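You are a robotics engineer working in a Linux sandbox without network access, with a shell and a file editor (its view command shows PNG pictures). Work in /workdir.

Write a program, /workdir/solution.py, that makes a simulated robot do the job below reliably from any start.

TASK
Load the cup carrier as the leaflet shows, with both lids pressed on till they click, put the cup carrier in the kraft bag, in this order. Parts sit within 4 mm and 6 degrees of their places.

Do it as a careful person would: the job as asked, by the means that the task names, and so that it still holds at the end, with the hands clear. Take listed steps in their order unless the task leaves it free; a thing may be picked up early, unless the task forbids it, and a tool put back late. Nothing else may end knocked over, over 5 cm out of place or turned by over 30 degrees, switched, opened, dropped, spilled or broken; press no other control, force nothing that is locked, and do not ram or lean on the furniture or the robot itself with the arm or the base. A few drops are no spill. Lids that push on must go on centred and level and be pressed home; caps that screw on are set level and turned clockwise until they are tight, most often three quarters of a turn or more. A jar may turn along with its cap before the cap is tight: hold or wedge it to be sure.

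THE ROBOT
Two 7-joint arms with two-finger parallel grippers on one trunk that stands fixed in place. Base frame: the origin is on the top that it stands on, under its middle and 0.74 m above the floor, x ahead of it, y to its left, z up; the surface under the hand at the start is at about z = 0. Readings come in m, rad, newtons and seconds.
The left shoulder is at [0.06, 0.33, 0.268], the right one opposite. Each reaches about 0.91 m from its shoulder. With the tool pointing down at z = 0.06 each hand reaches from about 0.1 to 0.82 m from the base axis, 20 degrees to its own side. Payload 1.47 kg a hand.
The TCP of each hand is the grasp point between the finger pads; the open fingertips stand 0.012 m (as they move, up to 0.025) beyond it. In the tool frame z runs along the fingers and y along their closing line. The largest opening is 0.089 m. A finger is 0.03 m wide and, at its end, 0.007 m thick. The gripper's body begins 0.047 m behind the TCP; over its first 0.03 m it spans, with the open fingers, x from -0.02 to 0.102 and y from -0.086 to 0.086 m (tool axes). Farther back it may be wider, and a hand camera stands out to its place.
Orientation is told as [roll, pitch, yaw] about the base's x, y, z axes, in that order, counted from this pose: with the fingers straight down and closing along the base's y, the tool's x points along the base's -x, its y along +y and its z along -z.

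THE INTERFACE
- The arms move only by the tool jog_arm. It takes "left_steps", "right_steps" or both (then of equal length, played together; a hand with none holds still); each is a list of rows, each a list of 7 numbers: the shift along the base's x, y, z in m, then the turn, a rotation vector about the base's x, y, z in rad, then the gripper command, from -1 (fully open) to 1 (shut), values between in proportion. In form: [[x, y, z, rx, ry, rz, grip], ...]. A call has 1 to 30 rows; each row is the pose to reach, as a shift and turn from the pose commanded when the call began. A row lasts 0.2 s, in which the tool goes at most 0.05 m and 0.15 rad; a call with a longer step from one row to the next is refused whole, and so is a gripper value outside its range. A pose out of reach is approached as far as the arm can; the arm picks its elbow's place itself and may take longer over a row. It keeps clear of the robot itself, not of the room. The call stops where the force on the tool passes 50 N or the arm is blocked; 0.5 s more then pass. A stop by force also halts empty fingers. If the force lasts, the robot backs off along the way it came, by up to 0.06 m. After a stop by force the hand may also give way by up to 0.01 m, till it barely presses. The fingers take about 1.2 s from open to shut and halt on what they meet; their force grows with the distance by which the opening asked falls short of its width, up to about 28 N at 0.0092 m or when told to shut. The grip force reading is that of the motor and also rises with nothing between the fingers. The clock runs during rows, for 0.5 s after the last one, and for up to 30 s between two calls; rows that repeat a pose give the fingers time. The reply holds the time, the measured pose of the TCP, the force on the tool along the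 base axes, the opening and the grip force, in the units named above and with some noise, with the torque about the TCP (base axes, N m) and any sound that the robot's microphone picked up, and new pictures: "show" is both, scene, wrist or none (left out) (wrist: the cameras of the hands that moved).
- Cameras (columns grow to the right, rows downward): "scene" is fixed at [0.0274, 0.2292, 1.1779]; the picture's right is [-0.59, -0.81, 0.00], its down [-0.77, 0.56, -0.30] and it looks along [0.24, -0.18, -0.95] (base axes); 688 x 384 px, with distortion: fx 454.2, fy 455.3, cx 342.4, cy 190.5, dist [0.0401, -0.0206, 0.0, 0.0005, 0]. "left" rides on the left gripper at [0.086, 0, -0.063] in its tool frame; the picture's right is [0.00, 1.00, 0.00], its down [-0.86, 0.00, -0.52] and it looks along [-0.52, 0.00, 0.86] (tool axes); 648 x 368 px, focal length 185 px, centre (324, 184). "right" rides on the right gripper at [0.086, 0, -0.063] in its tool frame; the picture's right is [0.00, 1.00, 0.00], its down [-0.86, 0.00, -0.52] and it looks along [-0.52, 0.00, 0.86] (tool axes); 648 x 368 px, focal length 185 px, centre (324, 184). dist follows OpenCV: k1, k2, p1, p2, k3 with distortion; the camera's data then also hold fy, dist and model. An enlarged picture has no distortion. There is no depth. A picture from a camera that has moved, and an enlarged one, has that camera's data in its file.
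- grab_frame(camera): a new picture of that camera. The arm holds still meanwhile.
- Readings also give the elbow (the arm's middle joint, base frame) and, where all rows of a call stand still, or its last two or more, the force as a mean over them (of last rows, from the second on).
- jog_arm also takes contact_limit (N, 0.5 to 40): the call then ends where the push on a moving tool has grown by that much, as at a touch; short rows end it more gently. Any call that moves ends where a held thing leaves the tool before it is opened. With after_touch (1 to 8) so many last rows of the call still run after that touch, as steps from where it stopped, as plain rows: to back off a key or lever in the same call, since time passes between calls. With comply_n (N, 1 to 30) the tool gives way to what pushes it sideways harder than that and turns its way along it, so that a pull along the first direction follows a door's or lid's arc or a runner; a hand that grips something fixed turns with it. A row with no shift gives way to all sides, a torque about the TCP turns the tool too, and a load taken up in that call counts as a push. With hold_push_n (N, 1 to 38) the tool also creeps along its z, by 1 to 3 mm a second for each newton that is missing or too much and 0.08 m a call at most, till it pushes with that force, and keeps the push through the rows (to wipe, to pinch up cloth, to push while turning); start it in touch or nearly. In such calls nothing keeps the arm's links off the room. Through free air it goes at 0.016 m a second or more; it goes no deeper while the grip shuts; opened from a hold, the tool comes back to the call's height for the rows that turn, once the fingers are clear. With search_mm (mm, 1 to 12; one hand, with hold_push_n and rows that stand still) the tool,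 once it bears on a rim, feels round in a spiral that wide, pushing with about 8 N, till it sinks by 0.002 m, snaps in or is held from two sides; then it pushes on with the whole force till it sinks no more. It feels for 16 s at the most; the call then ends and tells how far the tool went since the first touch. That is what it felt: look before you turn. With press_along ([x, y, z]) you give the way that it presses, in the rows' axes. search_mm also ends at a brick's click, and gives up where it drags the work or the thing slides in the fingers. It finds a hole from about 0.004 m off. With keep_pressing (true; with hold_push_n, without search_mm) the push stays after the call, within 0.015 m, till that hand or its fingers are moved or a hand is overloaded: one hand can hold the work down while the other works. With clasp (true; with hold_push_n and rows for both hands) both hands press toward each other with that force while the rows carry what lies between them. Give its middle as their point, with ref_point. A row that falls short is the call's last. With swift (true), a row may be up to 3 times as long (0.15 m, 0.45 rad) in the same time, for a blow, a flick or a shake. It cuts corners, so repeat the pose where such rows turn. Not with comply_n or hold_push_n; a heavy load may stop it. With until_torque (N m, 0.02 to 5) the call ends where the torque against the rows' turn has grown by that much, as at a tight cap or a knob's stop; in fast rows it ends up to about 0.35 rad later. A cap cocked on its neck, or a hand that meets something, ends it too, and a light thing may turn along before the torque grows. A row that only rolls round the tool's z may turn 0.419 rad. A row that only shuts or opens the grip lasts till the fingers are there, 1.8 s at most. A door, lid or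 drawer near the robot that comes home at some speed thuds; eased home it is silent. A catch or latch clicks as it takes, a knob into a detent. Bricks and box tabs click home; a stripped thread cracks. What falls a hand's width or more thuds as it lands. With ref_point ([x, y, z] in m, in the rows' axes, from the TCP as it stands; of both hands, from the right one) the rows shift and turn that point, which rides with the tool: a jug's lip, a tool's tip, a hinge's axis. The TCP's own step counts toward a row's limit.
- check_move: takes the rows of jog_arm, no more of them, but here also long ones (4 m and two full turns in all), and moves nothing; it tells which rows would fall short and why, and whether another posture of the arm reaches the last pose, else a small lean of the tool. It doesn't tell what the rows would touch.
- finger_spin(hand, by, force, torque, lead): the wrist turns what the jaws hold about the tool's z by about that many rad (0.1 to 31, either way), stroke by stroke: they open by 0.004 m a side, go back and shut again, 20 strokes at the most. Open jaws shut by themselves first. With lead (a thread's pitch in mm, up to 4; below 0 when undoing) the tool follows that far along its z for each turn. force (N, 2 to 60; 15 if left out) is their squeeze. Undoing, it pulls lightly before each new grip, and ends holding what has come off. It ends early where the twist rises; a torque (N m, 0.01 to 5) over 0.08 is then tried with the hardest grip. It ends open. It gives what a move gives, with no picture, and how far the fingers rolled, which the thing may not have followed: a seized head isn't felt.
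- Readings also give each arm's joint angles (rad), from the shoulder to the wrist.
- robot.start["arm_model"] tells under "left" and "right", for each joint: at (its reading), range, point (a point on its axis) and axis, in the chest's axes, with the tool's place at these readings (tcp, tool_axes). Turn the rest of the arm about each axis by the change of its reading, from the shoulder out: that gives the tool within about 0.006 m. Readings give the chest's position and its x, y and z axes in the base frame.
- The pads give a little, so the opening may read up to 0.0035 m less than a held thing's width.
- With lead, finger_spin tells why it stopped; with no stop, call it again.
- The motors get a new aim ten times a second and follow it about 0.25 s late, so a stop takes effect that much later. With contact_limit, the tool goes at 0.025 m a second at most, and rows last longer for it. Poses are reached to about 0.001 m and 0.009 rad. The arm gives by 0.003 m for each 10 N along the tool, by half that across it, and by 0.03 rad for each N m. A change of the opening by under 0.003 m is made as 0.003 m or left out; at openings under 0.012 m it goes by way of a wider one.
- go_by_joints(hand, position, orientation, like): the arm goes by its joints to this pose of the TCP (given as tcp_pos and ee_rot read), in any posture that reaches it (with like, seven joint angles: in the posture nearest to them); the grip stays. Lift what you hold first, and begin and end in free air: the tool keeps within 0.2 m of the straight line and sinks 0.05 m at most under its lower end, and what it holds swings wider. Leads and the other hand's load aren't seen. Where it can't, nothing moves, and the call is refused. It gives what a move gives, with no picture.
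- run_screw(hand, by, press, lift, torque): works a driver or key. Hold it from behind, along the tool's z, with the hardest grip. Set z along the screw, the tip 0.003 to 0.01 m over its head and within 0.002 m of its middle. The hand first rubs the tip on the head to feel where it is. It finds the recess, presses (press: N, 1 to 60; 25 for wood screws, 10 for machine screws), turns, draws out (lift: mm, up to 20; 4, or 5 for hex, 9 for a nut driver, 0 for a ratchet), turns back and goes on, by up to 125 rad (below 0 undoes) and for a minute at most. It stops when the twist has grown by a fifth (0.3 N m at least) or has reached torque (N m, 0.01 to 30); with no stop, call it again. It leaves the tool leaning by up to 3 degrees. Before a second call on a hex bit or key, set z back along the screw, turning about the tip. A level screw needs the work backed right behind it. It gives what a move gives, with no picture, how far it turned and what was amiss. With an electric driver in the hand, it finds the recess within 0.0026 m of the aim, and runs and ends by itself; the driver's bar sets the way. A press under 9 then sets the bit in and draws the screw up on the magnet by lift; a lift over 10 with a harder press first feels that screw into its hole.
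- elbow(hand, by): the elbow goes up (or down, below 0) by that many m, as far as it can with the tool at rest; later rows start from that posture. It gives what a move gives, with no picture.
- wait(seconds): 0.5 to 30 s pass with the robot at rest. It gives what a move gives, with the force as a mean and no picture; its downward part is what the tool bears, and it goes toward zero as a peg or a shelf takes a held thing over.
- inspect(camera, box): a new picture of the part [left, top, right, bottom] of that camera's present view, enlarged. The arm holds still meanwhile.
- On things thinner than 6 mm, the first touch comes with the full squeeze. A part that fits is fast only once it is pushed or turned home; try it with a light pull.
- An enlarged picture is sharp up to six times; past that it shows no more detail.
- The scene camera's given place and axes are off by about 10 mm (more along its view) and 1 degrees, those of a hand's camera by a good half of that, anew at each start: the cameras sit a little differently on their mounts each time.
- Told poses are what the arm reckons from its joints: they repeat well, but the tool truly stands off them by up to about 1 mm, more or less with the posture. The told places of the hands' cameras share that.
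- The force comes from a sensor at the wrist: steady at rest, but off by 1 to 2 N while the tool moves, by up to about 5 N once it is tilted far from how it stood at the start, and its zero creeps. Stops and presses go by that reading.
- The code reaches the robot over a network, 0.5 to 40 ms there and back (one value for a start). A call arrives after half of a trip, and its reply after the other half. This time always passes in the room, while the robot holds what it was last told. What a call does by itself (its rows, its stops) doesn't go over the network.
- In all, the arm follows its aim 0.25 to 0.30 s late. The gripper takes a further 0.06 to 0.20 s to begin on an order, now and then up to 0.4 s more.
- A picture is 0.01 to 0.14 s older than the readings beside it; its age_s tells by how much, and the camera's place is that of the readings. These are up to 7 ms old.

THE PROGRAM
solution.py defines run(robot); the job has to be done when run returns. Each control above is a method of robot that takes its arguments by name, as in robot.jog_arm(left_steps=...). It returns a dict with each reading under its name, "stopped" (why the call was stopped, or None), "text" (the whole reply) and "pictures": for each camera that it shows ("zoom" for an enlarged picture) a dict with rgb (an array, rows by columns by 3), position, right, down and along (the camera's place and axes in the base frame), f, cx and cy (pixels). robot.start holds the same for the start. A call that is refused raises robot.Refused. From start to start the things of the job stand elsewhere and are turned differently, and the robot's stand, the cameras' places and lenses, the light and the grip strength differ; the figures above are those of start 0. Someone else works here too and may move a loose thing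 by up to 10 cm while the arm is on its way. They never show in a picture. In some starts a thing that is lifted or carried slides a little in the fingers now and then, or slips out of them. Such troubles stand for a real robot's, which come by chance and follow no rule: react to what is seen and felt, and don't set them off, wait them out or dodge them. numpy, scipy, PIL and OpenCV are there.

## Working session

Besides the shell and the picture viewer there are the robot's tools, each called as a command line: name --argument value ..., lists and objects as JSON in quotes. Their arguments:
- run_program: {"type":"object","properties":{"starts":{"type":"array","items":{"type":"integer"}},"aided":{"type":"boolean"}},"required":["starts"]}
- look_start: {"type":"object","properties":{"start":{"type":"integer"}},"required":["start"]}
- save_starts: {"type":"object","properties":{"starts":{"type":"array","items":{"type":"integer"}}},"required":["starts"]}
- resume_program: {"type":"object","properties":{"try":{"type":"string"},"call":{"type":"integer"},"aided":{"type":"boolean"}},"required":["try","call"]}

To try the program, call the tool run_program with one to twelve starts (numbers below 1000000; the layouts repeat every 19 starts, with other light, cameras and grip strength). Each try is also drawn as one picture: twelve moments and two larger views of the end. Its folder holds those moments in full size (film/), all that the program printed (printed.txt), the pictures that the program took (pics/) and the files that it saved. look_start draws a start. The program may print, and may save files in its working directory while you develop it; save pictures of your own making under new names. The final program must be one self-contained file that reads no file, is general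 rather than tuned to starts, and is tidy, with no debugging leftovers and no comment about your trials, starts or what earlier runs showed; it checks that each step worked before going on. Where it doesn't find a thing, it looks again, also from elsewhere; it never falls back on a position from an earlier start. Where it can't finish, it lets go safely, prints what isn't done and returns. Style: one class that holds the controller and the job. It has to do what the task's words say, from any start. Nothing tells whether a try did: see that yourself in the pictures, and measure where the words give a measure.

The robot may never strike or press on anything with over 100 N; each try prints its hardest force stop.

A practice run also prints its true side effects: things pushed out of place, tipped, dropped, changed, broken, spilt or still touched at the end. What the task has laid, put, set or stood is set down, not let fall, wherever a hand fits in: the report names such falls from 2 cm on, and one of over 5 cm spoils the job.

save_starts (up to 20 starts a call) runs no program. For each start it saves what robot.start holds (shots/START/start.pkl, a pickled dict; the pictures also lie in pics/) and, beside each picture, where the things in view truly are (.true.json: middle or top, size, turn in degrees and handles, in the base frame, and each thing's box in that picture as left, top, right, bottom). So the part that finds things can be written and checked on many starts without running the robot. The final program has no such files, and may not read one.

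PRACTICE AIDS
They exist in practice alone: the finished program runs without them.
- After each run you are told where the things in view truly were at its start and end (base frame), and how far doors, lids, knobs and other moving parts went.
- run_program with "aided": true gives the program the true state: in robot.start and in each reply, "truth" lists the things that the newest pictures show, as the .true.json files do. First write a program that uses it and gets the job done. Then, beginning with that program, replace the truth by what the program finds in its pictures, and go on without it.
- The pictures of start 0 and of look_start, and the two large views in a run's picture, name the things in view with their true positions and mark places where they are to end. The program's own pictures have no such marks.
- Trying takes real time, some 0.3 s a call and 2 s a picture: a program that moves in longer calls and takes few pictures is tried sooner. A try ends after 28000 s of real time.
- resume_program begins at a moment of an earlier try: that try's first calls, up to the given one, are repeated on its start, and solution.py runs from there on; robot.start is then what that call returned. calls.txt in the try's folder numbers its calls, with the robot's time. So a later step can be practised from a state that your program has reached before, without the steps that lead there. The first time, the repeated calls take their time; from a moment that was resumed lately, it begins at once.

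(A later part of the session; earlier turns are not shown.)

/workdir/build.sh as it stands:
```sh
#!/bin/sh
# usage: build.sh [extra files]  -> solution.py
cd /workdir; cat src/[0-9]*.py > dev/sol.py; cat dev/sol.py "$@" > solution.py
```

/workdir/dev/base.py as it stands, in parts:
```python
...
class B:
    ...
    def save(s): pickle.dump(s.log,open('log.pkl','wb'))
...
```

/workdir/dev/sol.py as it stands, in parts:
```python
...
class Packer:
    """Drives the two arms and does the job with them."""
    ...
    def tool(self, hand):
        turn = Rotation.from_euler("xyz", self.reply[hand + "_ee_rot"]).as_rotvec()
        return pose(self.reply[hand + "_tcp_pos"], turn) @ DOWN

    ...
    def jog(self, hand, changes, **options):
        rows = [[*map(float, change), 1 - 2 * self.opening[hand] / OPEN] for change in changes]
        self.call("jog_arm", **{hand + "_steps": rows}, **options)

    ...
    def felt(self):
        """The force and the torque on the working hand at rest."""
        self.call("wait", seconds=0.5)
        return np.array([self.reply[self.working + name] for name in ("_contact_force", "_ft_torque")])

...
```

run_program --starts '[190,191,192,193,194,195,196,197,198]'

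```text
start 190: the program ran to its end; ended at 631 s after 448 calls; force stops 0; side effects: none; picture: runs/093_start190/film.png
truly, at the start (base frame, m): cup carrier middle [0.266, -0.155, 0.089], turned -20.0 degrees; black tea cup middle [0.265, 0.016, 0.058], turned -67.0 degrees; syrup vial middle [0.437, 0.349, 0.035], turned 159.0 degrees; green tea cup middle [0.176, 0.115, 0.058], turned 2.0 degrees; syrup vial middle [0.171, 0.26, 0.035], turned -115.0 degrees; paper-wrapped straw middle [0.409, 0.272, 0.08], turned -74.0 degrees; paper-wrapped straw middle [0.361, 0.258, 0.08], turned -74.0 degrees; napkin bundle middle [0.289, 0.238, 0.05], turned -164.0 degrees; sip lid middle [0.406, 0.027, 0.01], turned -129.0 degrees; sip lid middle [0.007, 0.131, 0.01], turned -161.0 degrees; kraft bag middle [0.259, -0.41, 0.075]
truly, at the end (base frame, m): cup carrier middle [0.269, -0.411, 0.089], turned -90.0 degrees; black tea cup middle [0.252, -0.358, 0.07], turned -6.0 degrees; syrup vial middle [0.305, -0.361, 0.047], turned -117.0 degrees; green tea cup middle [0.252, -0.463, 0.07], turned -2.0 degrees; syrup vial middle [0.306, -0.46, 0.047], turned 179.0 degrees; paper-wrapped straw middle [0.305, -0.33, 0.087], turned 59.0 degrees; paper-wrapped straw middle [0.306, -0.49, 0.087], turned 45.0 degrees; napkin bundle middle [0.307, -0.409, 0.057], turned -90.0 degrees; sip lid middle [0.252, -0.463, 0.132], turned 173.0 degrees; sip lid middle [0.252, -0.358, 0.132], turned 94.0 degrees; kraft bag middle [0.26, -0.408, 0.075]

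start 191: the program ran to its end; ended at 835 s after 636 calls; force stops 0; side effects: none; picture: runs/093_start191/film.png
truly, at the start (base frame, m): cup carrier middle [0.315, -0.249, 0.089], turned -103.0 degrees; black tea cup middle [0.352, -0.047, 0.058], turned 69.0 degrees; syrup vial middle [0.094, 0.166, 0.035], turned -49.0 degrees; green tea cup middle [0.244, 0.286, 0.058], turned -59.0 degrees; syrup vial middle [0.365, 0.191, 0.035], turned -105.0 degrees; paper-wrapped straw middle [0.423, 0.115, 0.08], turned -84.0 degrees; paper-wrapped straw middle [0.373, 0.109, 0.08], turned -84.0 degrees; napkin bundle middle [0.298, 0.101, 0.05], turned -174.0 degrees; sip lid middle [0.075, -0.171, 0.01], turned 110.0 degrees; sip lid middle [0.24, -0.079, 0.01], turned 123.0 degrees; kraft bag middle [0.259, -0.51, 0.075]; straw stand middle [0.348, 0.107, 0.02], turned -174.0 degrees
truly, at the end (base frame, m): cup carrier middle [0.268, -0.509, 0.089], turned -90.0 degrees; black tea cup middle [0.25, -0.459, 0.07], turned 23.0 degrees; syrup vial middle [0.305, -0.558, 0.047], turned -18.0 degrees; green tea cup middle [0.252, -0.562, 0.07], turned 176.0 degrees; syrup vial middle [0.304, -0.46, 0.047], turned -105.0 degrees; paper-wrapped straw middle [0.304, -0.589, 0.087], turned -15.0 degrees; paper-wrapped straw middle [0.303, -0.428, 0.087], turned -105.0 degrees; napkin bundle middle [0.306, -0.509, 0.057], turned 90.0 degrees; sip lid middle [0.252, -0.562, 0.132], turned -100.0 degrees; sip lid middle [0.25, -0.459, 0.132], turned 100.0 degrees; kraft bag middle [0.257, -0.511, 0.071]

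start 192: the program ran to its end; ended at 770 s after 495 calls; force stops 0; side effects: none; picture: runs/093_start192/film.png
truly, at the start (base frame, m): cup carrier middle [0.355, 0.156, 0.089], turned 92.0 degrees; black tea cup middle [0.358, 0.468, 0.058], turned -86.0 degrees; syrup vial middle [0.148, 0.658, 0.035], turned 158.0 degrees; green tea cup middle [0.271, 0.47, 0.058], turned -2.0 degrees; syrup vial middle [0.083, 0.692, 0.035], turned 158.0 degrees; paper-wrapped straw middle [0.19, 0.447, 0.08], turned -117.0 degrees; paper-wrapped straw middle [0.145, 0.47, 0.08], turned -117.0 degrees; napkin bundle middle [0.078, 0.503, 0.05], turned 153.0 degrees; sip lid middle [0.236, 0.059, 0.01], turned -90.0 degrees; sip lid middle [0.146, 0.244, 0.01], turned 157.0 degrees; kraft bag middle [0.259, -0.11, 0.075]
truly, at the end (base frame, m): cup carrier middle [0.268, -0.109, 0.089], turned -90.0 degrees; black tea cup middle [0.25, -0.058, 0.07], turned 49.0 degrees; syrup vial middle [0.305, -0.159, 0.047], turned -7.0 degrees; green tea cup middle [0.251, -0.16, 0.07], turned -167.0 degrees; syrup vial middle [0.305, -0.06, 0.047], turned 69.0 degrees; paper-wrapped straw middle [0.305, -0.029, 0.087], turned -59.0 degrees; paper-wrapped straw middle [0.305, -0.19, 0.087], turned -105.0 degrees; napkin bundle middle [0.305, -0.108, 0.057], turned 90.0 degrees; sip lid middle [0.251, -0.16, 0.132], turned 104.0 degrees; sip lid middle [0.25, -0.058, 0.132], turned 127.0 degrees; kraft bag middle [0.261, -0.115, 0.075]

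start 193: the program ran to its end; ended at 690 s after 477 calls; force stops 0; side effects: none; picture: runs/093_start193/film.png
truly, at the start (base frame, m): cup carrier middle [0.237, 0.211, 0.089], turned 16.0 degrees; black tea cup middle [0.408, 0.359, 0.058], turned -55.0 degrees; syrup vial middle [0.078, 0.554, 0.035], turned 159.0 degrees; green tea cup middle [0.302, 0.668, 0.058], turned -52.0 degrees; syrup vial middle [0.129, 0.588, 0.035], turned 80.0 degrees; paper-wrapped straw middle [0.357, 0.529, 0.08], turned -59.0 degrees; paper-wrapped straw middle [0.314, 0.503, 0.08], turned -59.0 degrees; napkin bundle middle [0.25, 0.464, 0.05], turned -149.0 degrees; sip lid middle [0.177, 0.356, 0.01], turned -164.0 degrees; sip lid middle [0.078, 0.682, 0.01], turned 15.0 degrees; kraft bag middle [0.259, -0.11, 0.075]
truly, at the end (base frame, m): cup carrier middle [0.268, -0.11, 0.089], turned -90.0 degrees; black tea cup middle [0.252, -0.057, 0.07], turned 125.0 degrees; syrup vial middle [0.305, -0.061, 0.047], turned -156.0 degrees; green tea cup middle [0.251, -0.161, 0.07], turned -112.0 degrees; syrup vial middle [0.306, -0.159, 0.047], turned -85.0 degrees; paper-wrapped straw middle [0.305, -0.03, 0.087], turned -150.0 degrees; paper-wrapped straw middle [0.305, -0.19, 0.087], turned -90.0 degrees; napkin bundle middle [0.307, -0.11, 0.057], turned -90.0 degrees; sip lid middle [0.251, -0.161, 0.132], turned 90.0 degrees; sip lid middle [0.252, -0.057, 0.132], turned -45.0 degrees; kraft bag middle [0.258, -0.11, 0.07]
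truly, parts that move: light switch rocker turns from -7 (shut) to 7 (open) degrees: 7 at the start, 7 to 7 on the way, 7 at the end

start 194: the program ran to its end; ended at 740 s after 504 calls; force stops 0; side effects: none; picture: runs/093_start194/film.png
truly, at the start (base frame, m): cup carrier middle [0.37, -0.136, 0.089], turned 51.0 degrees; black tea cup middle [0.064, -0.073, 0.058], turned -42.0 degrees; syrup vial middle [0.12, 0.086, 0.035], turned 19.0 degrees; green tea cup middle [0.211, -0.102, 0.058], turned -24.0 degrees; syrup vial middle [0.24, 0.066, 0.035], turned -78.0 degrees; paper-wrapped straw middle [0.043, 0.172, 0.08], turned -60.0 degrees; paper-wrapped straw middle [0.0, 0.147, 0.08], turned -60.0 degrees; napkin bundle middle [-0.064, 0.109, 0.05], turned -150.0 degrees; sip lid middle [0.292, -0.006, 0.01], turned -129.0 degrees; sip lid middle [0.158, 0.19, 0.01], turned -42.0 degrees; kraft bag middle [0.473, -0.319, 0.075]; leaflet middle [0.415, 0.233, 0.133], turned -43.0 degrees
truly, at the end (base frame, m): cup carrier middle [0.479, -0.312, 0.089], turned -45.0 degrees; black tea cup middle [0.431, -0.287, 0.07], turned 169.0 degrees; syrup vial middle [0.541, -0.321, 0.047], turned -117.0 degrees; green tea cup middle [0.505, -0.362, 0.07], turned -174.0 degrees; syrup vial middle [0.471, -0.251, 0.047], turned 12.0 degrees; paper-wrapped straw middle [0.448, -0.23, 0.087], turned -135.0 degrees; paper-wrapped straw middle [0.561, -0.343, 0.087], turned -15.0 degrees; napkin bundle middle [0.507, -0.286, 0.057], turned 135.0 degrees; sip lid middle [0.431, -0.287, 0.132], turned 65.0 degrees; sip lid middle [0.505, -0.362, 0.132], turned 78.0 degrees; kraft bag middle [0.471, -0.323, 0.071]

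start 195: the program ran to its end; ended at 719 s after 524 calls; force stops 0; side effects: none; picture: runs/093_start195/film.png
truly, at the start (base frame, m): cup carrier middle [0.347, -0.094, 0.089], turned -12.0 degrees; black tea cup middle [0.41, 0.303, 0.058], turned -78.0 degrees; syrup vial middle [0.353, 0.425, 0.035], turned 5.0 degrees; green tea cup middle [0.205, 0.323, 0.058], turned -161.0 degrees; syrup vial middle [0.111, 0.11, 0.035], turned -77.0 degrees; paper-wrapped straw middle [0.315, 0.193, 0.08], turned -94.0 degrees; paper-wrapped straw middle [0.265, 0.196, 0.08], turned -94.0 degrees; napkin bundle middle [0.19, 0.202, 0.05], turned 176.0 degrees; sip lid middle [0.2, 0.068, 0.01], turned 85.0 degrees; sip lid middle [0.335, 0.081, 0.01], turned -120.0 degrees; kraft bag middle [0.259, -0.41, 0.075]
truly, at the end (base frame, m): cup carrier middle [0.267, -0.411, 0.089], turned -90.0 degrees; black tea cup middle [0.251, -0.358, 0.07], turned 102.0 degrees; syrup vial middle [0.305, -0.361, 0.047], turned -110.0 degrees; green tea cup middle [0.251, -0.462, 0.07], turned 109.0 degrees; syrup vial middle [0.305, -0.46, 0.047], turned -122.0 degrees; paper-wrapped straw middle [0.303, -0.331, 0.087], turned 90.0 degrees; paper-wrapped straw middle [0.303, -0.491, 0.087], turned 60.0 degrees; napkin bundle middle [0.305, -0.411, 0.057], turned -90.0 degrees; sip lid middle [0.251, -0.462, 0.132], turned -17.0 degrees; sip lid middle [0.251, -0.358, 0.132], turned 90.0 degrees; kraft bag middle [0.26, -0.408, 0.075]

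start 196: the program ran to its end; ended at 668 s after 441 calls; force stops 0; side effects: none; picture: runs/093_start196/film.png
truly, at the start (base frame, m): cup carrier middle [0.322, -0.068, 0.089], turned 141.0 degrees; black tea cup middle [0.285, 0.233, 0.058], turned -123.0 degrees; syrup vial middle [0.179, 0.235, 0.035], turned 143.0 degrees; green tea cup middle [0.388, 0.15, 0.058], turned -106.0 degrees; syrup vial middle [0.328, 0.443, 0.035], turned -121.0 degrees; paper-wrapped straw middle [0.33, 0.335, 0.08], turned -90.0 degrees; paper-wrapped straw middle [0.28, 0.335, 0.08], turned -90.0 degrees; napkin bundle middle [0.205, 0.335, 0.05], turned 180.0 degrees; sip lid middle [0.032, 0.184, 0.01], turned -131.0 degrees; sip lid middle [0.401, 0.264, 0.01], turned -3.0 degrees; kraft bag middle [0.259, -0.31, 0.075]
truly, at the end (base frame, m): cup carrier middle [0.268, -0.31, 0.089], turned -89.0 degrees; black tea cup middle [0.251, -0.257, 0.07], turned 28.0 degrees; syrup vial middle [0.306, -0.261, 0.047], turned 8.0 degrees; green tea cup middle [0.252, -0.362, 0.07], turned -74.0 degrees; syrup vial middle [0.306, -0.358, 0.047], turned 150.0 degrees; paper-wrapped straw middle [0.306, -0.39, 0.087], turned 105.0 degrees; paper-wrapped straw middle [0.303, -0.229, 0.087], turned 130.0 degrees; napkin bundle middle [0.305, -0.31, 0.057], turned 91.0 degrees; sip lid middle [0.251, -0.257, 0.132], turned -85.0 degrees; sip lid middle [0.252, -0.362, 0.132], turned 12.0 degrees; kraft bag middle [0.256, -0.312, 0.071]

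start 197: the program ran to its end; ended at 676 s after 489 calls; force stops 0; side effects: none; picture: runs/093_start197/film.png
truly, at the start (base frame, m): cup carrier middle [0.211, 0.048, 0.089], turned -129.0 degrees; black tea cup middle [0.367, 0.243, 0.058], turned 180.0 degrees; syrup vial middle [0.172, 0.553, 0.035], turned 86.0 degrees; green tea cup middle [0.335, 0.329, 0.058], turned 35.0 degrees; syrup vial middle [0.181, 0.488, 0.035], turned -119.0 degrees; paper-wrapped straw middle [0.384, 0.45, 0.08], turned -84.0 degrees; paper-wrapped straw middle [0.334, 0.445, 0.08], turned -84.0 degrees; napkin bundle middle [0.26, 0.437, 0.05], turned -174.0 degrees; sip lid middle [0.196, 0.258, 0.01], turned 57.0 degrees; sip lid middle [0.071, 0.512, 0.01], turned -144.0 degrees; kraft bag middle [0.259, -0.21, 0.075]
truly, at the end (base frame, m): cup carrier middle [0.265, -0.208, 0.089], turned -90.0 degrees; black tea cup middle [0.25, -0.156, 0.07], turned -1.0 degrees; syrup vial middle [0.302, -0.159, 0.047], turned 66.0 degrees; green tea cup middle [0.247, -0.259, 0.07], turned -111.0 degrees; syrup vial middle [0.302, -0.258, 0.047], turned 0.0 degrees; paper-wrapped straw middle [0.301, -0.288, 0.087], turned -62.0 degrees; paper-wrapped straw middle [0.304, -0.128, 0.087], turned -29.0 degrees; napkin bundle middle [0.302, -0.208, 0.057], turned 90.0 degrees; sip lid middle [0.25, -0.156, 0.132], turned 162.0 degrees; sip lid middle [0.247, -0.259, 0.132], turned 61.0 degrees; kraft bag middle [0.261, -0.207, 0.071]

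start 198: the program ran to its end; ended at 612 s after 421 calls; force stops 0; side effects: none; picture: runs/093_start198/film.png
truly, at the start (base frame, m): cup carrier middle [0.325, -0.205, 0.089], turned -54.0 degrees; black tea cup middle [0.21, 0.291, 0.058], turned 32.0 degrees; syrup vial middle [0.416, 0.217, 0.035], turned 80.0 degrees; green tea cup middle [0.306, -0.016, 0.058], turned 8.0 degrees; syrup vial middle [0.415, 0.124, 0.035], turned 33.0 degrees; paper-wrapped straw middle [0.272, 0.17, 0.08], turned -102.0 degrees; paper-wrapped straw middle [0.223, 0.181, 0.08], turned -102.0 degrees; napkin bundle middle [0.15, 0.197, 0.05], turned 168.0 degrees; sip lid middle [0.164, -0.001, 0.01], turned 160.0 degrees; sip lid middle [0.29, 0.079, 0.01], turned -62.0 degrees; kraft bag middle [0.259, -0.46, 0.075]; leaflet middle [0.597, -0.085, 0.133], turned -87.0 degrees
truly, at the end (base frame, m): cup carrier middle [0.268, -0.459, 0.089], turned -90.0 degrees; black tea cup middle [0.25, -0.408, 0.07], turned 152.0 degrees; syrup vial middle [0.304, -0.409, 0.047], turned -160.0 degrees; green tea cup middle [0.252, -0.512, 0.07], turned -126.0 degrees; syrup vial middle [0.305, -0.508, 0.047], turned 33.0 degrees; paper-wrapped straw middle [0.305, -0.54, 0.087], turned 166.0 degrees; paper-wrapped straw middle [0.303, -0.379, 0.087], turned 121.0 degrees; napkin bundle middle [0.304, -0.458, 0.057], turned -90.0 degrees; sip lid middle [0.252, -0.512, 0.132], turned 40.0 degrees; sip lid middle [0.25, -0.408, 0.132], turned 148.0 degrees; kraft bag middle [0.256, -0.458, 0.075]
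```

```bash
cd /workdir && cat runs/093_*/printed.txt | wc -c; python - <<'E'
import numpy as np,glob,re
# start: carrier(x,y,yaw) black green vials straws napkin(x,y,yaw) lids bag   (mm, from the run reports)
D={
180:((266,-411,-90),(248,-359),(249,-462),[(302,-460),(303,-361)],[(302,-492),(302,-331)],(304,-411,-90),[(249,-462),(248,-359)],(260,-412)),
181:((268,-411,-90),(250,-359),(250,-464),[(305,-363),(304,-461)],[(305,-332),(304,-491)],(306,-412,-90),[(250,-464),(250,-359)],(256,-409)),
182:((268,-209,-90),(251,-156),(250,-261),[(305,-160),(305,-259)],[(305,-128),(304,-289)],(306,-210,89),[(250,-261),(251,-156)],(258,-209)),
183:((269,-509,-90),(251,-457),(252,-563),[(305,-558),(306,-460)],[(306,-429),(304,-589)],(307,-508,90),[(251,-457),(252,-563)],(257,-511)),
184:((268,-209,-90),(252,-158),(252,-261),[(306,-258),(305,-160)],[(303,-129),(305,-288)],(305,-208,90),[(252,-261),(252,-158)],(258,-210)),
185:((266,-411,-90),(248,-359),(248,-463),[(302,-460),(302,-362)],[(303,-331),(303,-492)],(303,-412,-90),[(248,-463),(248,-359)],(259,-408)),
186:((265,-210,-91),(249,-158),(247,-261),[(304,-162),(301,-261)],[(303,-131),(301,-291)],(304,-210,88),[(249,-158),(247,-261)],(259,-210)),
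187:((267,-109,-90),(251,-57),(251,-161),[(304,-159),(303,-60)],[(303,-29),(304,-189)],(304,-110,91),[(251,-161),(251,-57)],(258,-110)),
188:((268,-510,-90),(251,-460),(250,-563),[(306,-560),(306,-461)],[(306,-431),(305,-590)],(306,-510,91),[(251,-460),(250,-563)],(258,-510)),
189:((267,-511,-90),(249,-460),(250,-564),[(305,-462),(304,-560)],[(304,-432),(303,-591)],(304,-511,-90),[(250,-564),(249,-460)],(255,-513)),
190:((269,-411,-90),(252,-358),(252,-463),[(305,-361),(306,-460)],[(305,-330),(306,-490)],(307,-409,-90),[(252,-463),(252,-358)],(260,-408)),
191:((268,-509,-90),(250,-459),(252,-562),[(305,-558),(304,-460)],[(304,-589),(303,-428)],(306,-509,90),[(252,-562),(250,-459)],(257,-511)),
192:((268,-109,-90),(250,-58),(251,-160),[(305,-159),(305,-60)],[(305,-29),(305,-190)],(305,-108,90),[(251,-160),(250,-58)],(261,-115)),
193:((268,-110,-90),(252,-57),(251,-161),[(305,-61),(306,-159)],[(305,-30),(305,-190)],(307,-110,-90),[(251,-161),(252,-57)],(258,-110)),
194:((479,-312,-45),(431,-287),(505,-362),[(541,-321),(471,-251)],[(448,-230),(561,-343)],(507,-286,135),[(431,-287),(505,-362)],(471,-323)),
195:((267,-411,-90),(251,-358),(251,-462),[(305,-361),(305,-460)],[(303,-331),(303,-491)],(305,-411,-90),[(251,-462),(251,-358)],(260,-408)),
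196:((268,-310,-89),(251,-257),(252,-362),[(306,-261),(306,-358)],[(306,-390),(303,-229)],(305,-310,91),[(251,-257),(252,-362)],(256,-312)),
197:((265,-208,-90),(250,-156),(247,-259),[(302,-159),(302,-258)],[(301,-288),(304,-128)],(302,-208,90),[(250,-156),(247,-259)],(261,-207)),
198:((268,-459,-90),(250,-408),(252,-512),[(304,-409),(305,-508)],[(305,-540),(303,-379)],(304,-458,-90),[(252,-512),(250,-408)],(256,-458))}
for s,(c,b,g,V,S,n,Ld,bag) in D.items():
    a=np.radians(c[2]); R=np.array([[np.cos(a),np.sin(a)],[-np.sin(a),np.cos(a)]]); loc=lambda p:R@(np.array(p[:2])-c[:2])
    e=lambda P,seats:max(min(np.linalg.norm(loc(p)-q) for p in P) for q in seats)
    d=glob.glob(f'runs/0[89][03]_start{s}')
    d=[x for x in d if x[5:8] in('080','093')][0]
    L=[l.split() for l in open(d+'/calls.txt')]
    t=''.join({'go_by_joints':'G','wait':'w','grab_frame':'f','inspect':'i','jog_arm':'j'}.get(l[3],'?') for l in L)
    print(s,'cups %.1f vials %.1f straws %.1f napkin %.1f/%d deg lids %.1f'%(max(e([b],[(-51.5,-17.5)]),e([g],[(51.5,-17.5)])),e(V,[(49,36),(-49,36)]),e(S,[(80,36),(-80,36)]),e([n],[(0,36)]),abs((n[2]-c[2]+90)%180-90),e(Ld,[(-51.5,-17.5),(51.5,-17.5)])),
      '| looks again at calls',[(m.start()+1,m.group().count('f')) for m in re.finditer(r'(G+wfi+){3,}',t)])
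E
```

```text
0
180 cups 0.7 vials 1.4 straws 1.0 napkin 2.0/0 deg lids 0.7 | looks again at calls [(138, 10), (191, 5), (219, 5), (476, 6)]
181 cups 1.6 vials 1.4 straws 1.4 napkin 2.2/0 deg lids 1.6 | looks again at calls [(299, 6), (351, 5), (463, 6)]
182 cups 1.6 vials 1.4 straws 1.4 napkin 2.2/1 deg lids 1.6 | looks again at calls [(272, 5), (390, 6)]
183 cups 2.5 vials 1.0 straws 1.0 napkin 2.2/0 deg lids 2.5 | looks again at calls [(383, 6)]
184 cups 1.6 vials 2.0 straws 1.4 napkin 1.4/0 deg lids 1.6 | looks again at calls [(376, 6)]
185 cups 0.7 vials 0.0 straws 1.4 napkin 1.4/0 deg lids 0.7 | looks again at calls [(364, 6)]
186 cups 0.6 vials 2.2 straws 1.5 napkin 3.1/1 deg lids 0.6 | looks again at calls [(341, 6)]
187 cups 1.6 vials 1.4 straws 1.0 napkin 1.4/1 deg lids 1.6 | looks again at calls [(362, 6)]
188 cups 1.6 vials 2.2 straws 2.2 napkin 2.0/1 deg lids 1.6 | looks again at calls [(370, 6)]
189 cups 1.6 vials 2.0 straws 1.4 napkin 1.0/0 deg lids 1.6 | looks again at calls [(350, 6)]
190 cups 1.6 vials 1.0 straws 1.4 napkin 2.8/0 deg lids 1.6 | looks again at calls [(349, 6)]
191 cups 2.1 vials 1.0 straws 1.4 napkin 2.0/0 deg lids 2.1 | looks again at calls [(442, 8), (573, 6)]
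192 cups 0.7 vials 1.4 straws 1.4 napkin 1.4/0 deg lids 0.7 | looks again at calls [(369, 6), (424, 5)]
193 cups 2.1 vials 2.0 straws 1.0 napkin 3.0/0 deg lids 2.1 | looks again at calls [(365, 6), (417, 5)]
194 cups 2.3 vials 1.9 straws 0.1 napkin 2.6/0 deg lids 2.3 | looks again at calls [(393, 6)]
195 cups 2.1 vials 2.2 straws 0.0 napkin 2.0/0 deg lids 2.1 | looks again at calls [(136, 5), (170, 5), (302, 5), (440, 6)]
196 cups 2.3 vials 2.9 straws 0.9 napkin 1.2/0 deg lids 2.3 | looks again at calls [(375, 6)]
197 cups 2.5 vials 1.4 straws 3.0 napkin 1.0/0 deg lids 2.5 | looks again at calls [(204, 10), (411, 6)]
198 cups 2.1 vials 1.0 straws 1.4 napkin 1.0/0 deg lids 2.1 | looks again at calls [(347, 6)]
```

```bash
cd /workdir && cat > /tmp/mont.py <<'E'
import sys,glob,os
from PIL import Image, ImageDraw
def pics(d):
    L=[l.split() for l in open(d+'/calls.txt')]
    shots=[int(l[0]) for l in L if l[3] in('grab_frame','inspect')]
    files=[f for f in sorted(glob.glob(d+'/pics/*.png')) if not os.path.basename(f).startswith('000')]
    return L,[(c,f) for c,f in zip(shots,files) if 'zoom' not in f]
rows=[a.split(':') for a in sys.argv[1:]]
W,H=400,227
im=Image.new('RGB',(W*4,H*len(rows)))
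for r,(d,at) in enumerate(rows):
    d=glob.glob('runs/'+d)[0]; at=int(at); L,P=pics(d)
    k=next(i for i,(c,f) in enumerate(P) if c>=at)
    for i,(c,f) in enumerate(P[k-2:k+2]):
        p=Image.open(f).convert('RGB').resize((W,H))
        ImageDraw.Draw(p).text((4,4),d[-3:]+' call %d'%c,fill=(255,255,0))
        im.paste(p,(i*W,r*H))
    print(d[-3:],' '.join('%s:%s(%.1f)'%(l[0],l[3][:4],float(l[1])-float(p[1])) for p,l in zip(L[at-14:at],L[at-13:at+1])))
im.save('/tmp/m.png')
E
python /tmp/mont.py 093_start191:442 093_start192:424 093_start193:417 093_start195:136 093_start195:170 093_start195:302 093_start197:204; awk '{printf "%s", substr($4,1,1)=="g" ? (substr($4,2,1)=="o"?"G":"f") : substr($4,1,1); if ($1%100==0) printf "\n"}' runs/093_start191/calls.txt
```

```text
191 430:jog_(0.8) 431:wait(1.0) 432:jog_(1.8) 433:wait(1.0) 434:jog_(0.8) 435:jog_(0.8) 436:jog_(0.7) 437:wait(1.0) 438:jog_(1.8) 439:wait(1.0) 440:jog_(0.8) 441:jog_(1.6) 442:go_b(1.7) 443:wait(1.1)
192 412:jog_(6.6) 413:jog_(6.7) 414:wait(1.0) 415:grab(0.0) 416:insp(0.1) 417:jog_(6.3) 418:jog_(4.7) 419:jog_(1.4) 420:jog_(1.9) 421:wait(1.1) 422:grab(0.0) 423:insp(0.1) 424:go_b(2.1) 425:wait(1.0)
193 405:jog_(6.6) 406:jog_(6.6) 407:wait(1.0) 408:grab(0.0) 409:insp(0.1) 410:jog_(5.3) 411:jog_(4.7) 412:jog_(1.3) 413:jog_(2.0) 414:wait(1.0) 415:grab(0.0) 416:insp(0.1) 417:go_b(2.6) 418:wait(1.0)
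195 124:go_b(2.6) 125:wait(1.0) 126:grab(0.0) 127:insp(0.0) 128:jog_(2.2) 129:wait(1.0) 130:grab(0.0) 131:insp(0.1) 132:jog_(2.2) 133:jog_(1.5) 134:jog_(2.5) 135:jog_(1.5) 136:go_b(3.9) 137:wait(1.0)
195 158:wait(1.0) 159:grab(0.0) 160:insp(0.0) 161:jog_(2.2) 162:wait(1.0) 163:grab(0.0) 164:insp(0.1) 165:jog_(2.2) 166:jog_(1.5) 167:jog_(2.6) 168:go_b(1.9) 169:jog_(0.7) 170:go_b(2.7) 171:wait(1.0)
195 290:wait(1.0) 291:grab(0.0) 292:insp(0.1) 293:jog_(2.0) 294:go_b(2.6) 295:wait(1.0) 296:grab(0.0) 297:insp(0.1) 298:jog_(2.4) 299:wait(1.0) 300:grab(0.0) 301:jog_(1.8) 302:go_b(3.1) 303:wait(1.0)
197 192:wait(1.0) 193:grab(0.1) 194:insp(0.0) 195:jog_(2.2) 196:go_b(3.6) 197:wait(1.0) 198:grab(0.0) 199:insp(0.1) 200:jog_(2.1) 201:wait(1.1) 202:grab(0.0) 203:jog_(1.6) 204:go_b(2.2) 205:wait(1.0)
GGGwfGwfGwfGwfGwfGwfGwfGwfGwfGwfGGGGwfGwfGwfGwfGwfGwfGwfGwfGwfGwfGwfGwfGwfGwfGwfGwfGwfGwfGwfGwfjGwfi
jwfijjjGwfiijjjjjwfiGGGjGGGGwfijwfijjjGwfiijjjjjwfijGwfijwfijjjGwfiijjjjjwfijGwfijwfijjjGwfiijjjjjwf
ijGwfijwfijjjGGwfiijjjjjwfijGwfijwfijjjGwfiijjjwjwjjjwjwjjjwjwjjjwjwjjjwjwjjjwjwjjjwjwjjjwjwjjGwfiij
jjwjwjwjjjwfiGGjGGGGwfijwfijjjGGwfiijjjwjwjjjwjwjjjwjwjjjwjwjjjwjwjjjwjwjjjwjwjjjwjwjjGwfiijjjwjwjjj
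wjwjjjwjwjjjwjwjjjwjwjjjwjwjjjwjwjjjwjwjjGwfiGwfiGwfiGwfiGwfiGwfiGwfiGwfiijjjwjwjwjjjwfijGwfijwfijjj
GwfiijjjjjwfiGGGjGGGGwfijwfijjjGwfiijjjjjwfijGwfijGwfijjjjjjjGwfijjjjjjjGwfiGwfiGwfiGwfiGwfiGwfijjGw
fijwfijjjjjjjjwfijjjjwfijGwfijGwfiGG
```

View /tmp/m.png

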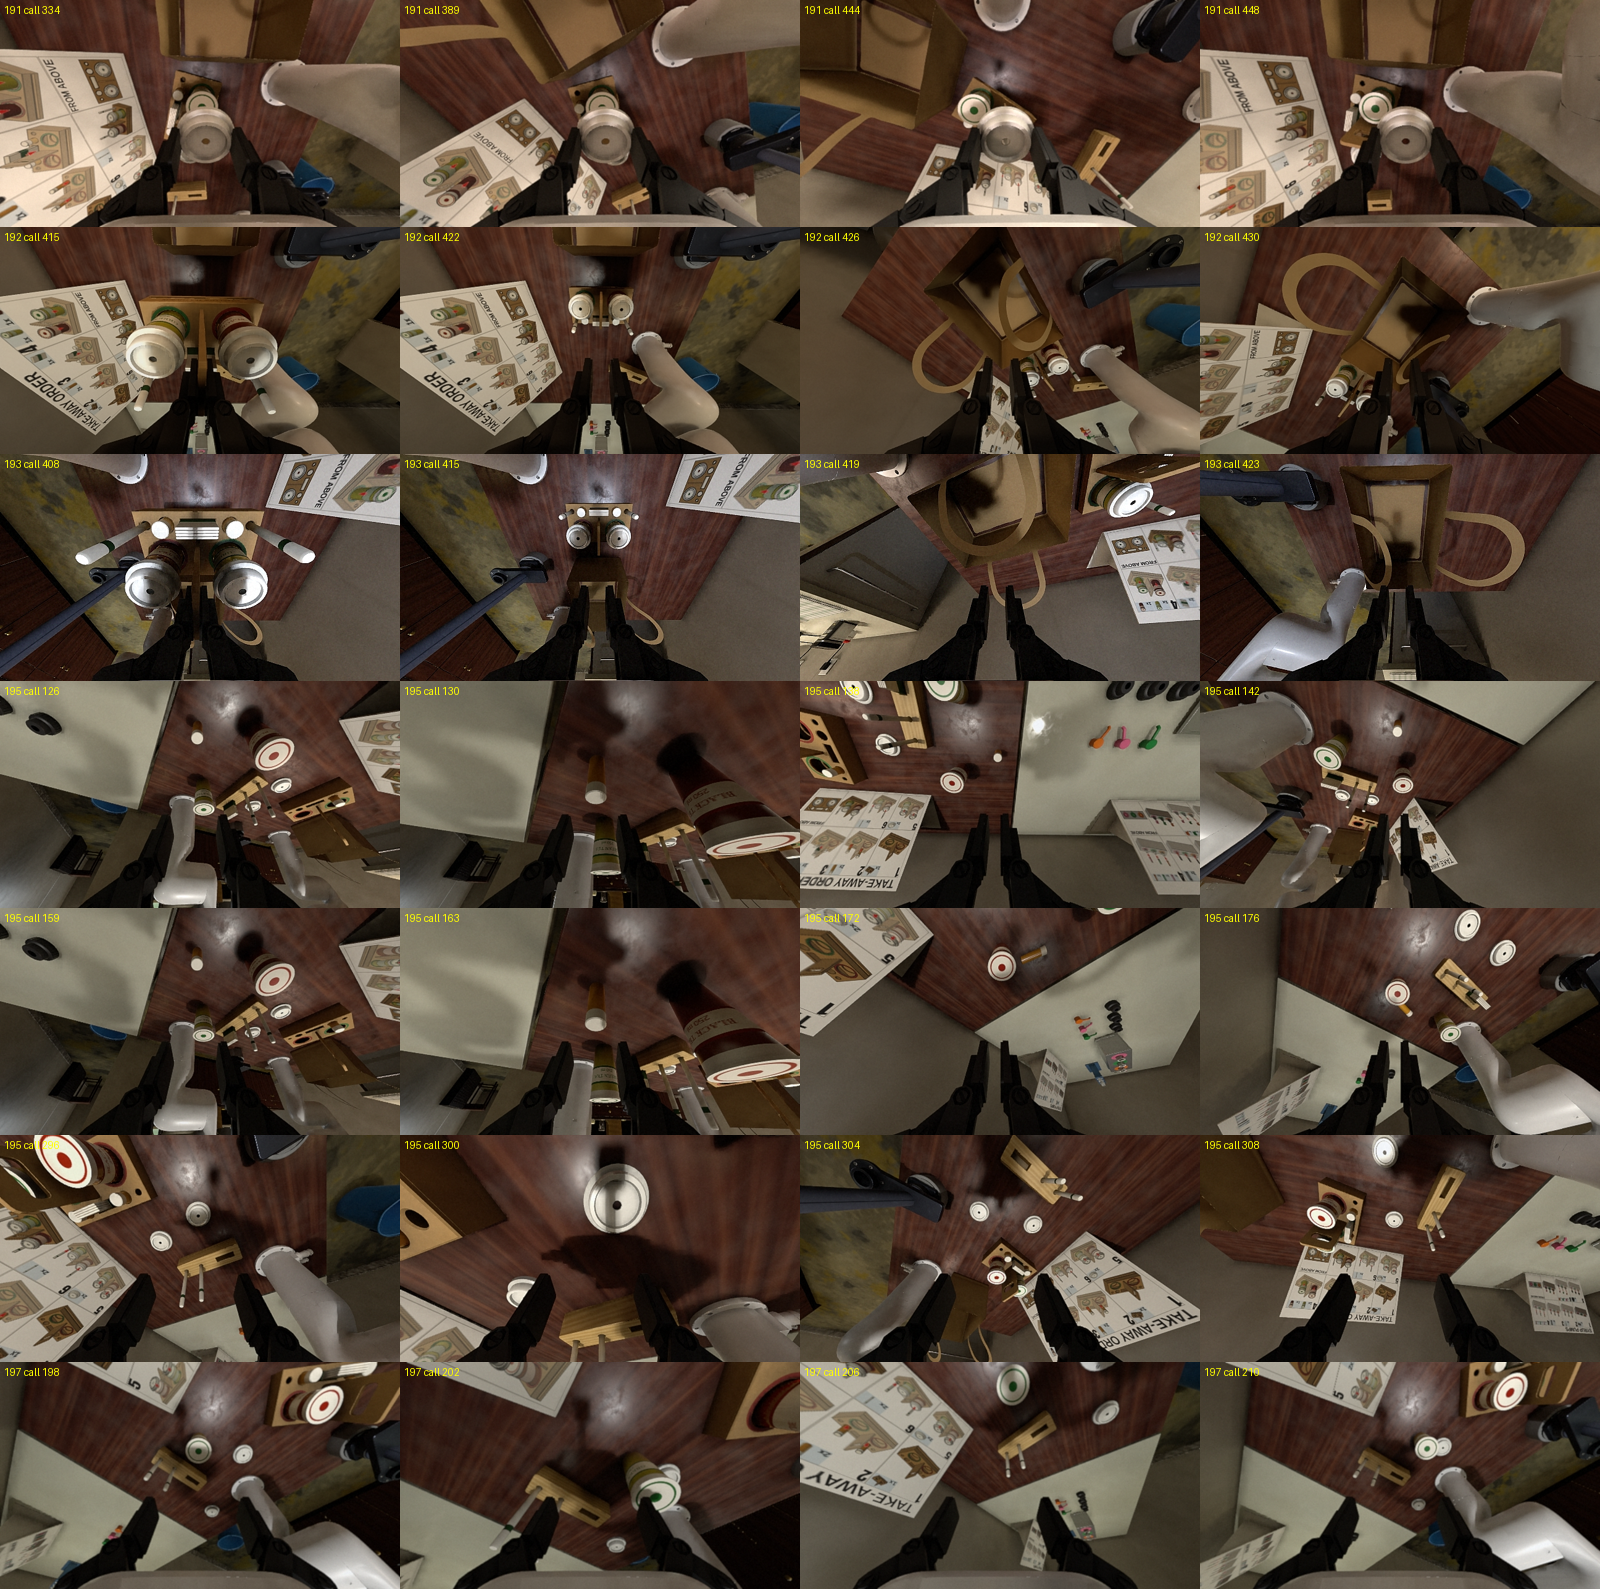

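```bash
cd /workdir && awk '($1>=238 && $1<=252)||($1>=293&&$1<=310)||($1>=330&&$1<=345)' runs/093_start191/calls.txt | awk '{printf "%s:%s ", $1, substr($4,1,4)}'; cat src/50_see.py
```

```text
238:jog_ 239:jog_ 240:go_b 241:wait 242:grab 243:insp 244:insp 245:jog_ 246:jog_ 247:jog_ 248:wait 249:jog_ 250:wait 251:jog_ 252:jog_ 293:jog_ 294:jog_ 295:go_b 296:wait 297:grab 298:insp 299:insp 300:jog_ 301:jog_ 302:jog_ 303:wait 304:jog_ 305:wait 306:jog_ 307:wait 308:jog_ 309:jog_ 310:jog_ 330:jog_ 331:go_b 332:go_b 333:wait 334:grab 335:insp 336:insp 337:jog_ 338:jog_ 339:jog_ 340:wait 341:jog_ 342:wait 343:jog_ 344:jog_ 345:jog_ 
    # ------------------------------------------------------------------------------ cameras

    def camera(self, view):
        mount = self.mounts[view.hand]
        return view.told @ pose(mount[:3], mount[3:])

    def project(self, view, points):
        """Pixels and depths of points."""
        camera = self.camera(view)
        local = (points - camera[:3, 3]) @ camera[:3, :3]
        return view.focal * local[..., :2] / np.maximum(local[..., 2:], 1e-3) + view.centre, local[..., 2]

    def calibrate(self, hand, views):
        """Find how a camera truly sits on its hand: the rays to a feature in two pictures have to meet."""
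        sift = cv2.SIFT_create(500, contrastThreshold=0.015, enable_precise_upscale=True)
        matcher, pairs = cv2.BFMatcher(), []
        for view in views:
            if view.features is None:
                grey = (255 * (cv2.cvtColor(view.rgb, cv2.COLOR_RGB2GRAY) / 255) ** 0.6).astype(np.uint8)
                keys, codes = sift.detectAndCompute(grey, None)
                view.features = np.array([(*(key.pt - view.centre) / view.focal, 1) for key in keys]), codes
        for (i, one), (j, two) in combinations(enumerate(view.features for view in views), 2):
            if min(len(one[0]), len(two[0])) > 2:
                pairs += [(i, j, *one[0][best.queryIdx], *two[0][best.trainIdx])
                          for best, second in matcher.knnMatch(one[1], two[1], k=2)
                          if best.distance < 0.72 * second.distance]
        pairs, told = np.array(pairs).reshape(-1, 8), np.array([view.told for view in views])
        pairs = pairs[np.abs(pairs[:, 2:4] - pairs[:, 5:7]).max(1) > 0.02]

        def misses(mount):
            one, two = (told @ pose(mount[:3], mount[3:]))[pairs[:, :2].T.astype(int)]
            rays = [np.einsum("nij,nj->ni", camera[:, :3, :3], ray)
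                    for camera, ray in ((one, pairs[:, 2:5]), (two, pairs[:, 5:]))]
            base, normal = two[:, :3, 3] - one[:, :3, 3], np.cross(*rays)
            lines = np.hstack([np.einsum("nij,ni->nj", camera[:, :3, :2], np.cross(base, ray))
                               for camera, ray in zip((two, one), rays)])
            depth = (np.cross(base, rays[1]) * normal).sum(1) / (normal ** 2).sum(1)
            return views[0].focal * (base * normal).sum(1) / norm(lines, axis=1), one[:, 2, 3] + depth * rays[0][:, 2]

        mount = np.zeros(6)
        miss, height = misses(mount)
        pairs = pairs[(np.abs(miss) < 20) & (height > -0.9) & (height < 0.28)]
        for scale in (5, 2, 1, 0.5):
            mount = least_squares(lambda mount: np.r_[misses(mount)[0], 40 * mount], mount,
                                  loss="cauchy", f_scale=scale, x_scale=0.01).x
        self.mounts[hand] = mount
        return np.count_nonzero(np.abs(misses(mount)[0]) < 1)

    # ------------------------------------------------------------------------------ measuring

    def edges_in(self, view, kind, frame, others):
        """The edges that a view can show of a thing in this frame, past the other solids."""
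        eye = self.camera(view)[:3, 3]
        local = moved(inv(frame), eye)
        edges, own = facing_edges(kind, local), SOLIDS[kind] if local[2] > 0 else []
        if kind == "napkin" and self.holds(kind):
            squeezed, squeeze = self.way.tool[:3, 1], 1 - self.way.gripped / (self.way.width + 0.001)
            edges["point"] -= np.outer(edges["point"] @ squeezed, squeezed) * squeeze
        pixels, depth = self.project(view, moved(frame, edges["point"]))
        edges = edges[(depth > 0.03) & (depth < 0.6) & (np.abs(pixels - view.size / 2) < view.size / 2 - 4).all(1)]
        for solids, grown in ((placed(frame, own), -0.0052), (others + view.jaws, 0.001)):
            if len(edges):
                edges = edges[~hidden(moved(frame, edges["point"]), eye, solids, grown)]
        rays, centres = moved(frame, edges["point"]) - eye, view.body[:, :3] - eye
        nearest = np.clip(centres @ rays.T / (rays ** 2).sum(1), 0, 1)[..., None] * rays
        return edges[(norm(nearest - centres[:, None], axis=2) > view.body[:, 3:]).all(0)]

    def match(self, view, edges, reach):
        """For each edge point, the nearest step in the picture across it.

        Gives how far off it is in pixels, its contrast from 0 to 1, and the pixels per m by which a
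        shift of the point, along each base axis, moves it that way.
        """
        pixels, depth = self.project(view, edges["point"])
        axes = self.camera(view)[:3, :3]
        effect = (view.focal * axes.T[:2] - (pixels - view.centre)[:, :, None] * axes.T[2]) / depth[:, None, None]
        across = unit(np.einsum("nij,nj->ni", effect, edges["tangent"]))[:, ::-1] * [1, -1]
        across *= np.sign(np.einsum("ni,nij,nj->n", across, effect, edges["rise"]))[:, None]
        span = max(reach * view.focal / depth.mean(), 1.5)
        step = max(span / 10, 0.6)
        offsets = step * np.arange(-int(span / step) - 5, int(span / step) + 6)
        grid = (pixels[:, None] + offsets[:, None] * across[:, None]).astype(np.float32)
        along = across[:, None, ::-1].astype(np.float32) * np.float32([1, -1])
        colours = np.mean([cv2.remap(view.rgb, grid + aside * along, None, cv2.INTER_LINEAR,
                                     borderMode=cv2.BORDER_REPLICATE) for aside in (-1, 0, 1)], 0)
        tones, level = np.einsum("nkc,nc->nk", colours, edges["tone"]), colours.mean((1, 2))[:, None] + 15
        slope = gaussian_filter1d(tones, 1.3, order=1) * 5 / level
        slope = np.maximum(slope, -slope * edges["flip"][:, None])
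        before, middle, after = slope[:, :-2], slope[:, 1:-1], slope[:, 2:]
        merit = np.tanh(2 * middle) * (middle >= before) * (middle > after) * np.exp(-0.7 * (offsets[1:-1] / span) ** 2)
        best = np.arange(len(edges)), merit.argmax(1)
        shift = 0.5 * (after - before)[best] / np.maximum((2 * middle - before - after)[best], 1e-9)
        found = merit[best] > 0
        misses, contrasts = offsets[1:-1][best[1]] + step * shift, np.tanh(2 * middle[best])
        return misses * found, contrasts * found, np.einsum("ni,nij->nj", across, effect)

    @staticmethod
    def settle(effects, misses, weights, scale, leeway, offset):
        """The change that best removes the misses, outliers aside, within a leeway about an earlier value."""
        change, scale = np.zeros(len(leeway)), np.maximum(scale, 0.35)
        for ease in (3, 2, 1.4, 1, 1):
            trust = weights / (1 + ((misses - effects @ change) / (ease * scale)) ** 2) ** 2 / scale ** 2
            change = np.linalg.solve(effects.T * trust @ effects + np.diag(leeway ** -2.0),
                                     effects.T * trust @ misses - offset / leeway ** 2)
        return change

    def sightings(self, thing, views):
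        """The views that show a thing, each with the edges that it shows."""
        others = [solid for other in self.things if other is not thing for solid in other.solids]
        return [(view, edges) for view in views for edges in [self.edges_in(view, thing.kind, thing.frame, others)]
                if len(edges) > 4]

    def shown(self, thing, views):
        """The share of a thing's edges that the best of the views shows."""
        return max((len(edges) for _, edges in self.sightings(thing, views)), default=0) / len(EDGES[thing.kind])

    def evidence(self, frame, sightings, reach):
        """The points, misses, contrasts and effects of all edges seen of a thing in this frame."""
        parts = [(edges["point"], *self.match(view, edges, reach))
                 for view, own in sightings for edges in [turned(frame, own)]]
        return [np.concatenate(column) for column in zip(*parts)]

    def fit(self, thing, views, reach, leeway=STANDING, axes=np.eye(3)):
        """Move a thing to where the views show it, from at most reach away; gives how well they agree, 0 to 1.

        The leeway tells how freely it may shift along and turn about each of the axes.
        """
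        frame, total, sightings = thing.frame, np.zeros(6), self.sightings(thing, views)
        if sum(len(edges) for _, edges in sightings) < 12:
            return 0.0
        for reach in np.geomspace(reach, 0.0015, 3 + int(reach > 0.005) + int(reach > 0.015)):
            points, misses, contrasts, effects = self.evidence(frame, sightings, reach)
            pivot, density = points.mean(0), norm(effects, axis=1)
            effects = np.c_[effects @ axes, np.cross(points - pivot, effects) @ axes]
            change = self.settle(effects, misses, contrasts, 0.25 * reach * density, leeway, total)
            frame, total = pose(pivot + axes @ change[:3], axes @ change[3:]) @ pose(-pivot) @ frame, total + change
        thing.frame = frame
        return float(np.mean(contrasts * (np.abs(misses - effects @ change) < np.maximum(0.0012 * density, 0.8))))

    def fit_from(self, thing, starts, views, *settings):
        """Fit a thing from each (handicap, frame) and keep the best, not merely the most hidden; gives its score."""
        fits, plenty = [], 0.3 if thing.socketed else 1
        for handicap, thing.frame in starts:
            shown = min(self.shown(thing, views), plenty)
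            fits.append((shown ** 0.5, self.fit(thing, views, *settings) - handicap, thing.frame))
        _, score, thing.frame = max(fits, key=lambda fit: fit[0] * fit[1])
        return score

    def locate(self, thing, views, reach, leeway=STANDING):
        """Fit a thing near its last frame; a straw may have tipped in its hole since."""
        starts = [(6 * abs(aside), thing.frame @ pose(Y * aside)) for aside in LAYERS.get(thing.kind, [0])]
        if thing.kind == "straw" and thing.base:
            upright = steadied(thing.frame, SOCKET)
            starts.append((0.02, upright))
            starts += [(0.04, upright @ about(SOCKET, tip * axis))
                       for tip in (0.05, 0.09) for axis in ROUND[::2, :3, 0]]
        return self.fit_from(thing, starts, views, reach, SEATED if thing.socketed else leeway)

    def refine_mount(self, hand, views):
        """Correct a camera's mount by the edges of the known things."""
        own, parts = [view for view in views if view.hand == hand], []
        for thing in self.things:
            for view, edges in [] if thing.kind in ("bag", "leaflet") else self.sightings(thing, own):
                points, misses, contrasts, effects = self.evidence(thing.frame, [(view, edges)], 0.003)
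                axes, eye = self.camera(view)[:3, :3], self.camera(view)[:3, 3]
                parts.append((-np.c_[effects @ axes, np.cross(points - eye, effects) @ axes], misses, contrasts))
        if parts:
            self.mounts[hand] += self.settle(*map(np.concatenate, zip(*parts)), 0.6, np.repeat([0.0003, 0.0006], 3), 0)

    # ------------------------------------------------------------------------------ searching

    def slopes(self, views, corner, cells, cell, height, tone):
        """How a tone changes along x and y on a level grid, as a mean over the views."""
        sums = np.zeros((3, *cells), np.float32)
        channels = np.array([[*tone, 0], [1 / 3, 1 / 3, 1 / 3, 0], [0, 0, 0, 1 / 255]])
        x, y = (corner[k] + cell * np.arange(cells[k], dtype=np.float32) for k in (0, 1))
        for view in views:
            camera = self.camera(view)
            lens = np.array([[view.focal, 0, view.centre[0]], [0, view.focal, view.centre[1]], Z])
            mapping = lens @ camera[:3, :3].T @ np.c_[cell * Y, cell * X, np.r_[corner, height] - camera[:3, 3]]
            above_fingers = view.rgb[:max(int(view.centre[1] + 0.316 * view.focal), 1)]
            plane = cv2.warpPerspective(cv2.cvtColor(above_fingers, cv2.COLOR_RGB2RGBA), mapping, tuple(cells[::-1]),
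                                        flags=cv2.INTER_LINEAR | cv2.WARP_INVERSE_MAP).astype(np.float32)
            mixed, level, inside = cv2.split(cv2.GaussianBlur(cv2.transform(plane, channels), (5, 5), 0.9))
            slope = np.array([cv2.Sobel(mixed, -1, *order) for order in ((0, 1), (1, 0))]) / (level + 15)
            eye_x, eye_y, rise = np.float32(camera[:3, 3] - Z * height)
            span = np.sqrt((x[:, None] - eye_x) ** 2 + (y - eye_y) ** 2 + rise ** 2)
            depth = np.add.outer(mapping[2, 1] * np.arange(cells[0]), mapping[2, 0] * np.arange(cells[1]))
            seen = (cv2.erode(inside, None) > 0.999) & (depth > 0.03 - mapping[2, 2])
            weight = seen * rise / span * np.minimum(0.35 / span, 1) ** 2
            sums[:2] += slope * (weight / np.sqrt(1 + (slope ** 2).sum(0)))
            sums[2] += weight
        return sums[:2] / (sums[2] + 0.4)

    def candidates(self, kind, views, low, high, rests):
        """Where between two corners the views look most like such a thing in each of the rests: (likeness, frame)."""
        tops = np.concatenate(CURVES[kind][0])
        shapes = [turned(rest, facing_edges(kind, moved(inv(rest), Z * 0.4)) if lean(rest) else tops) for rest in rests]
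        size = max(norm(shape["point"][:, :2], axis=1).max() for shape in shapes)
        cell = 0.002 if size < 0.09 else 0.003 if size < 0.13 else 0.006
        border, cells, fields, found = int(size / cell) + 2, ((np.array(high) - low) / cell).astype(int), {}, []
        for rest, edges in zip(rests, shapes):
            step = 0.005 if lean(rest) else 0.001
            levels = [(round(z / step) * step, tuple(tone)) for z, tone in zip(edges["point"][:, 2], edges["tone"])]
            for level in set(levels) - set(fields):
                fields[level] = self.slopes(views, np.subtract(low, border * cell), cells + 2 * border, cell, *level)
            best, yaws = np.zeros((2, *cells), np.float32)
            for yaw in np.radians(np.arange(0, 360 if lean(rest) else PERIODS.get(kind, 1), 4)):
                score, shape = np.zeros(cells, np.float32), turned(pose(turn=Z * yaw), edges)
                corners = np.rint(shape["point"][:, :2] / cell).astype(int) + border
                for (i, j), rise, level in zip(corners, unit(shape["rise"][:, :2]), levels):
                    for slope, share in zip(fields[level], rise):
                        cv2.scaleAdd(slope[i:i + cells[0], j:j + cells[1]], share / len(edges), score, score)
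                yaws[score > best] = yaw
                best = np.maximum(best, score)
            apart = 0.02 if lean(rest) else max(size, 0.02)
            peaks = np.argwhere((best == maximum_filter(best, int(apart / cell))) & (best > 0.02))
            found += [(best[tuple(peak)], pose((*(low + cell * peak), 0), Z * yaws[tuple(peak)]) @ rest)
                      for peak in sorted(peaks, key=lambda peak: -best[tuple(peak)])[:6]]
        return found
```

```bash
cd /workdir && cat > /tmp/p3.py <<'E'


def run(robot):
    np.set_printoptions(precision=1, suppress=True, linewidth=200)
    c = Packer(robot); hand = c.working = "left" if robot.start["left_grip_width"] < 0.06 else "right"; c.opening[hand] = 0.041
    def truth():
        T = robot.grab_frame(camera=hand)["truth"]; p = c.tool(hand)[:3, 3]
        near = lambda k: min((t for t in T if t["name"].endswith(k)), key=lambda t: norm(np.array(t["centre"])[:2] - p[:2]))
        return (np.array(near("lid")["centre"]) - near("cup")["centre"]) * 1e3, near("lid")["tilt"], near("cup")["tilt"], (near("lid")["centre"] - p) * 1e3
    free = c.felt(); t0 = c.tool(hand)
    print(hand, 'tool', t0[:3, 3] * 1e3, c.reply[hand + "_ee_rot"], c.reply[hand + "_gripper_force"], *truth())
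    for k in range(7):
        c.jog(hand, [(0, 0, -0.0015, 0, 0, 0)]); f, t = c.felt() - free
        print((c.tool(hand)[:3, 3] - t0[:3, 3]) * 1e3, 'F', f, 'lever', (np.cross(f, t) / max(f @ f, 1) * 1e3)[:2], c.clicked, *truth())
E
./build.sh /tmp/p3.py
```

```text
(no output)
```

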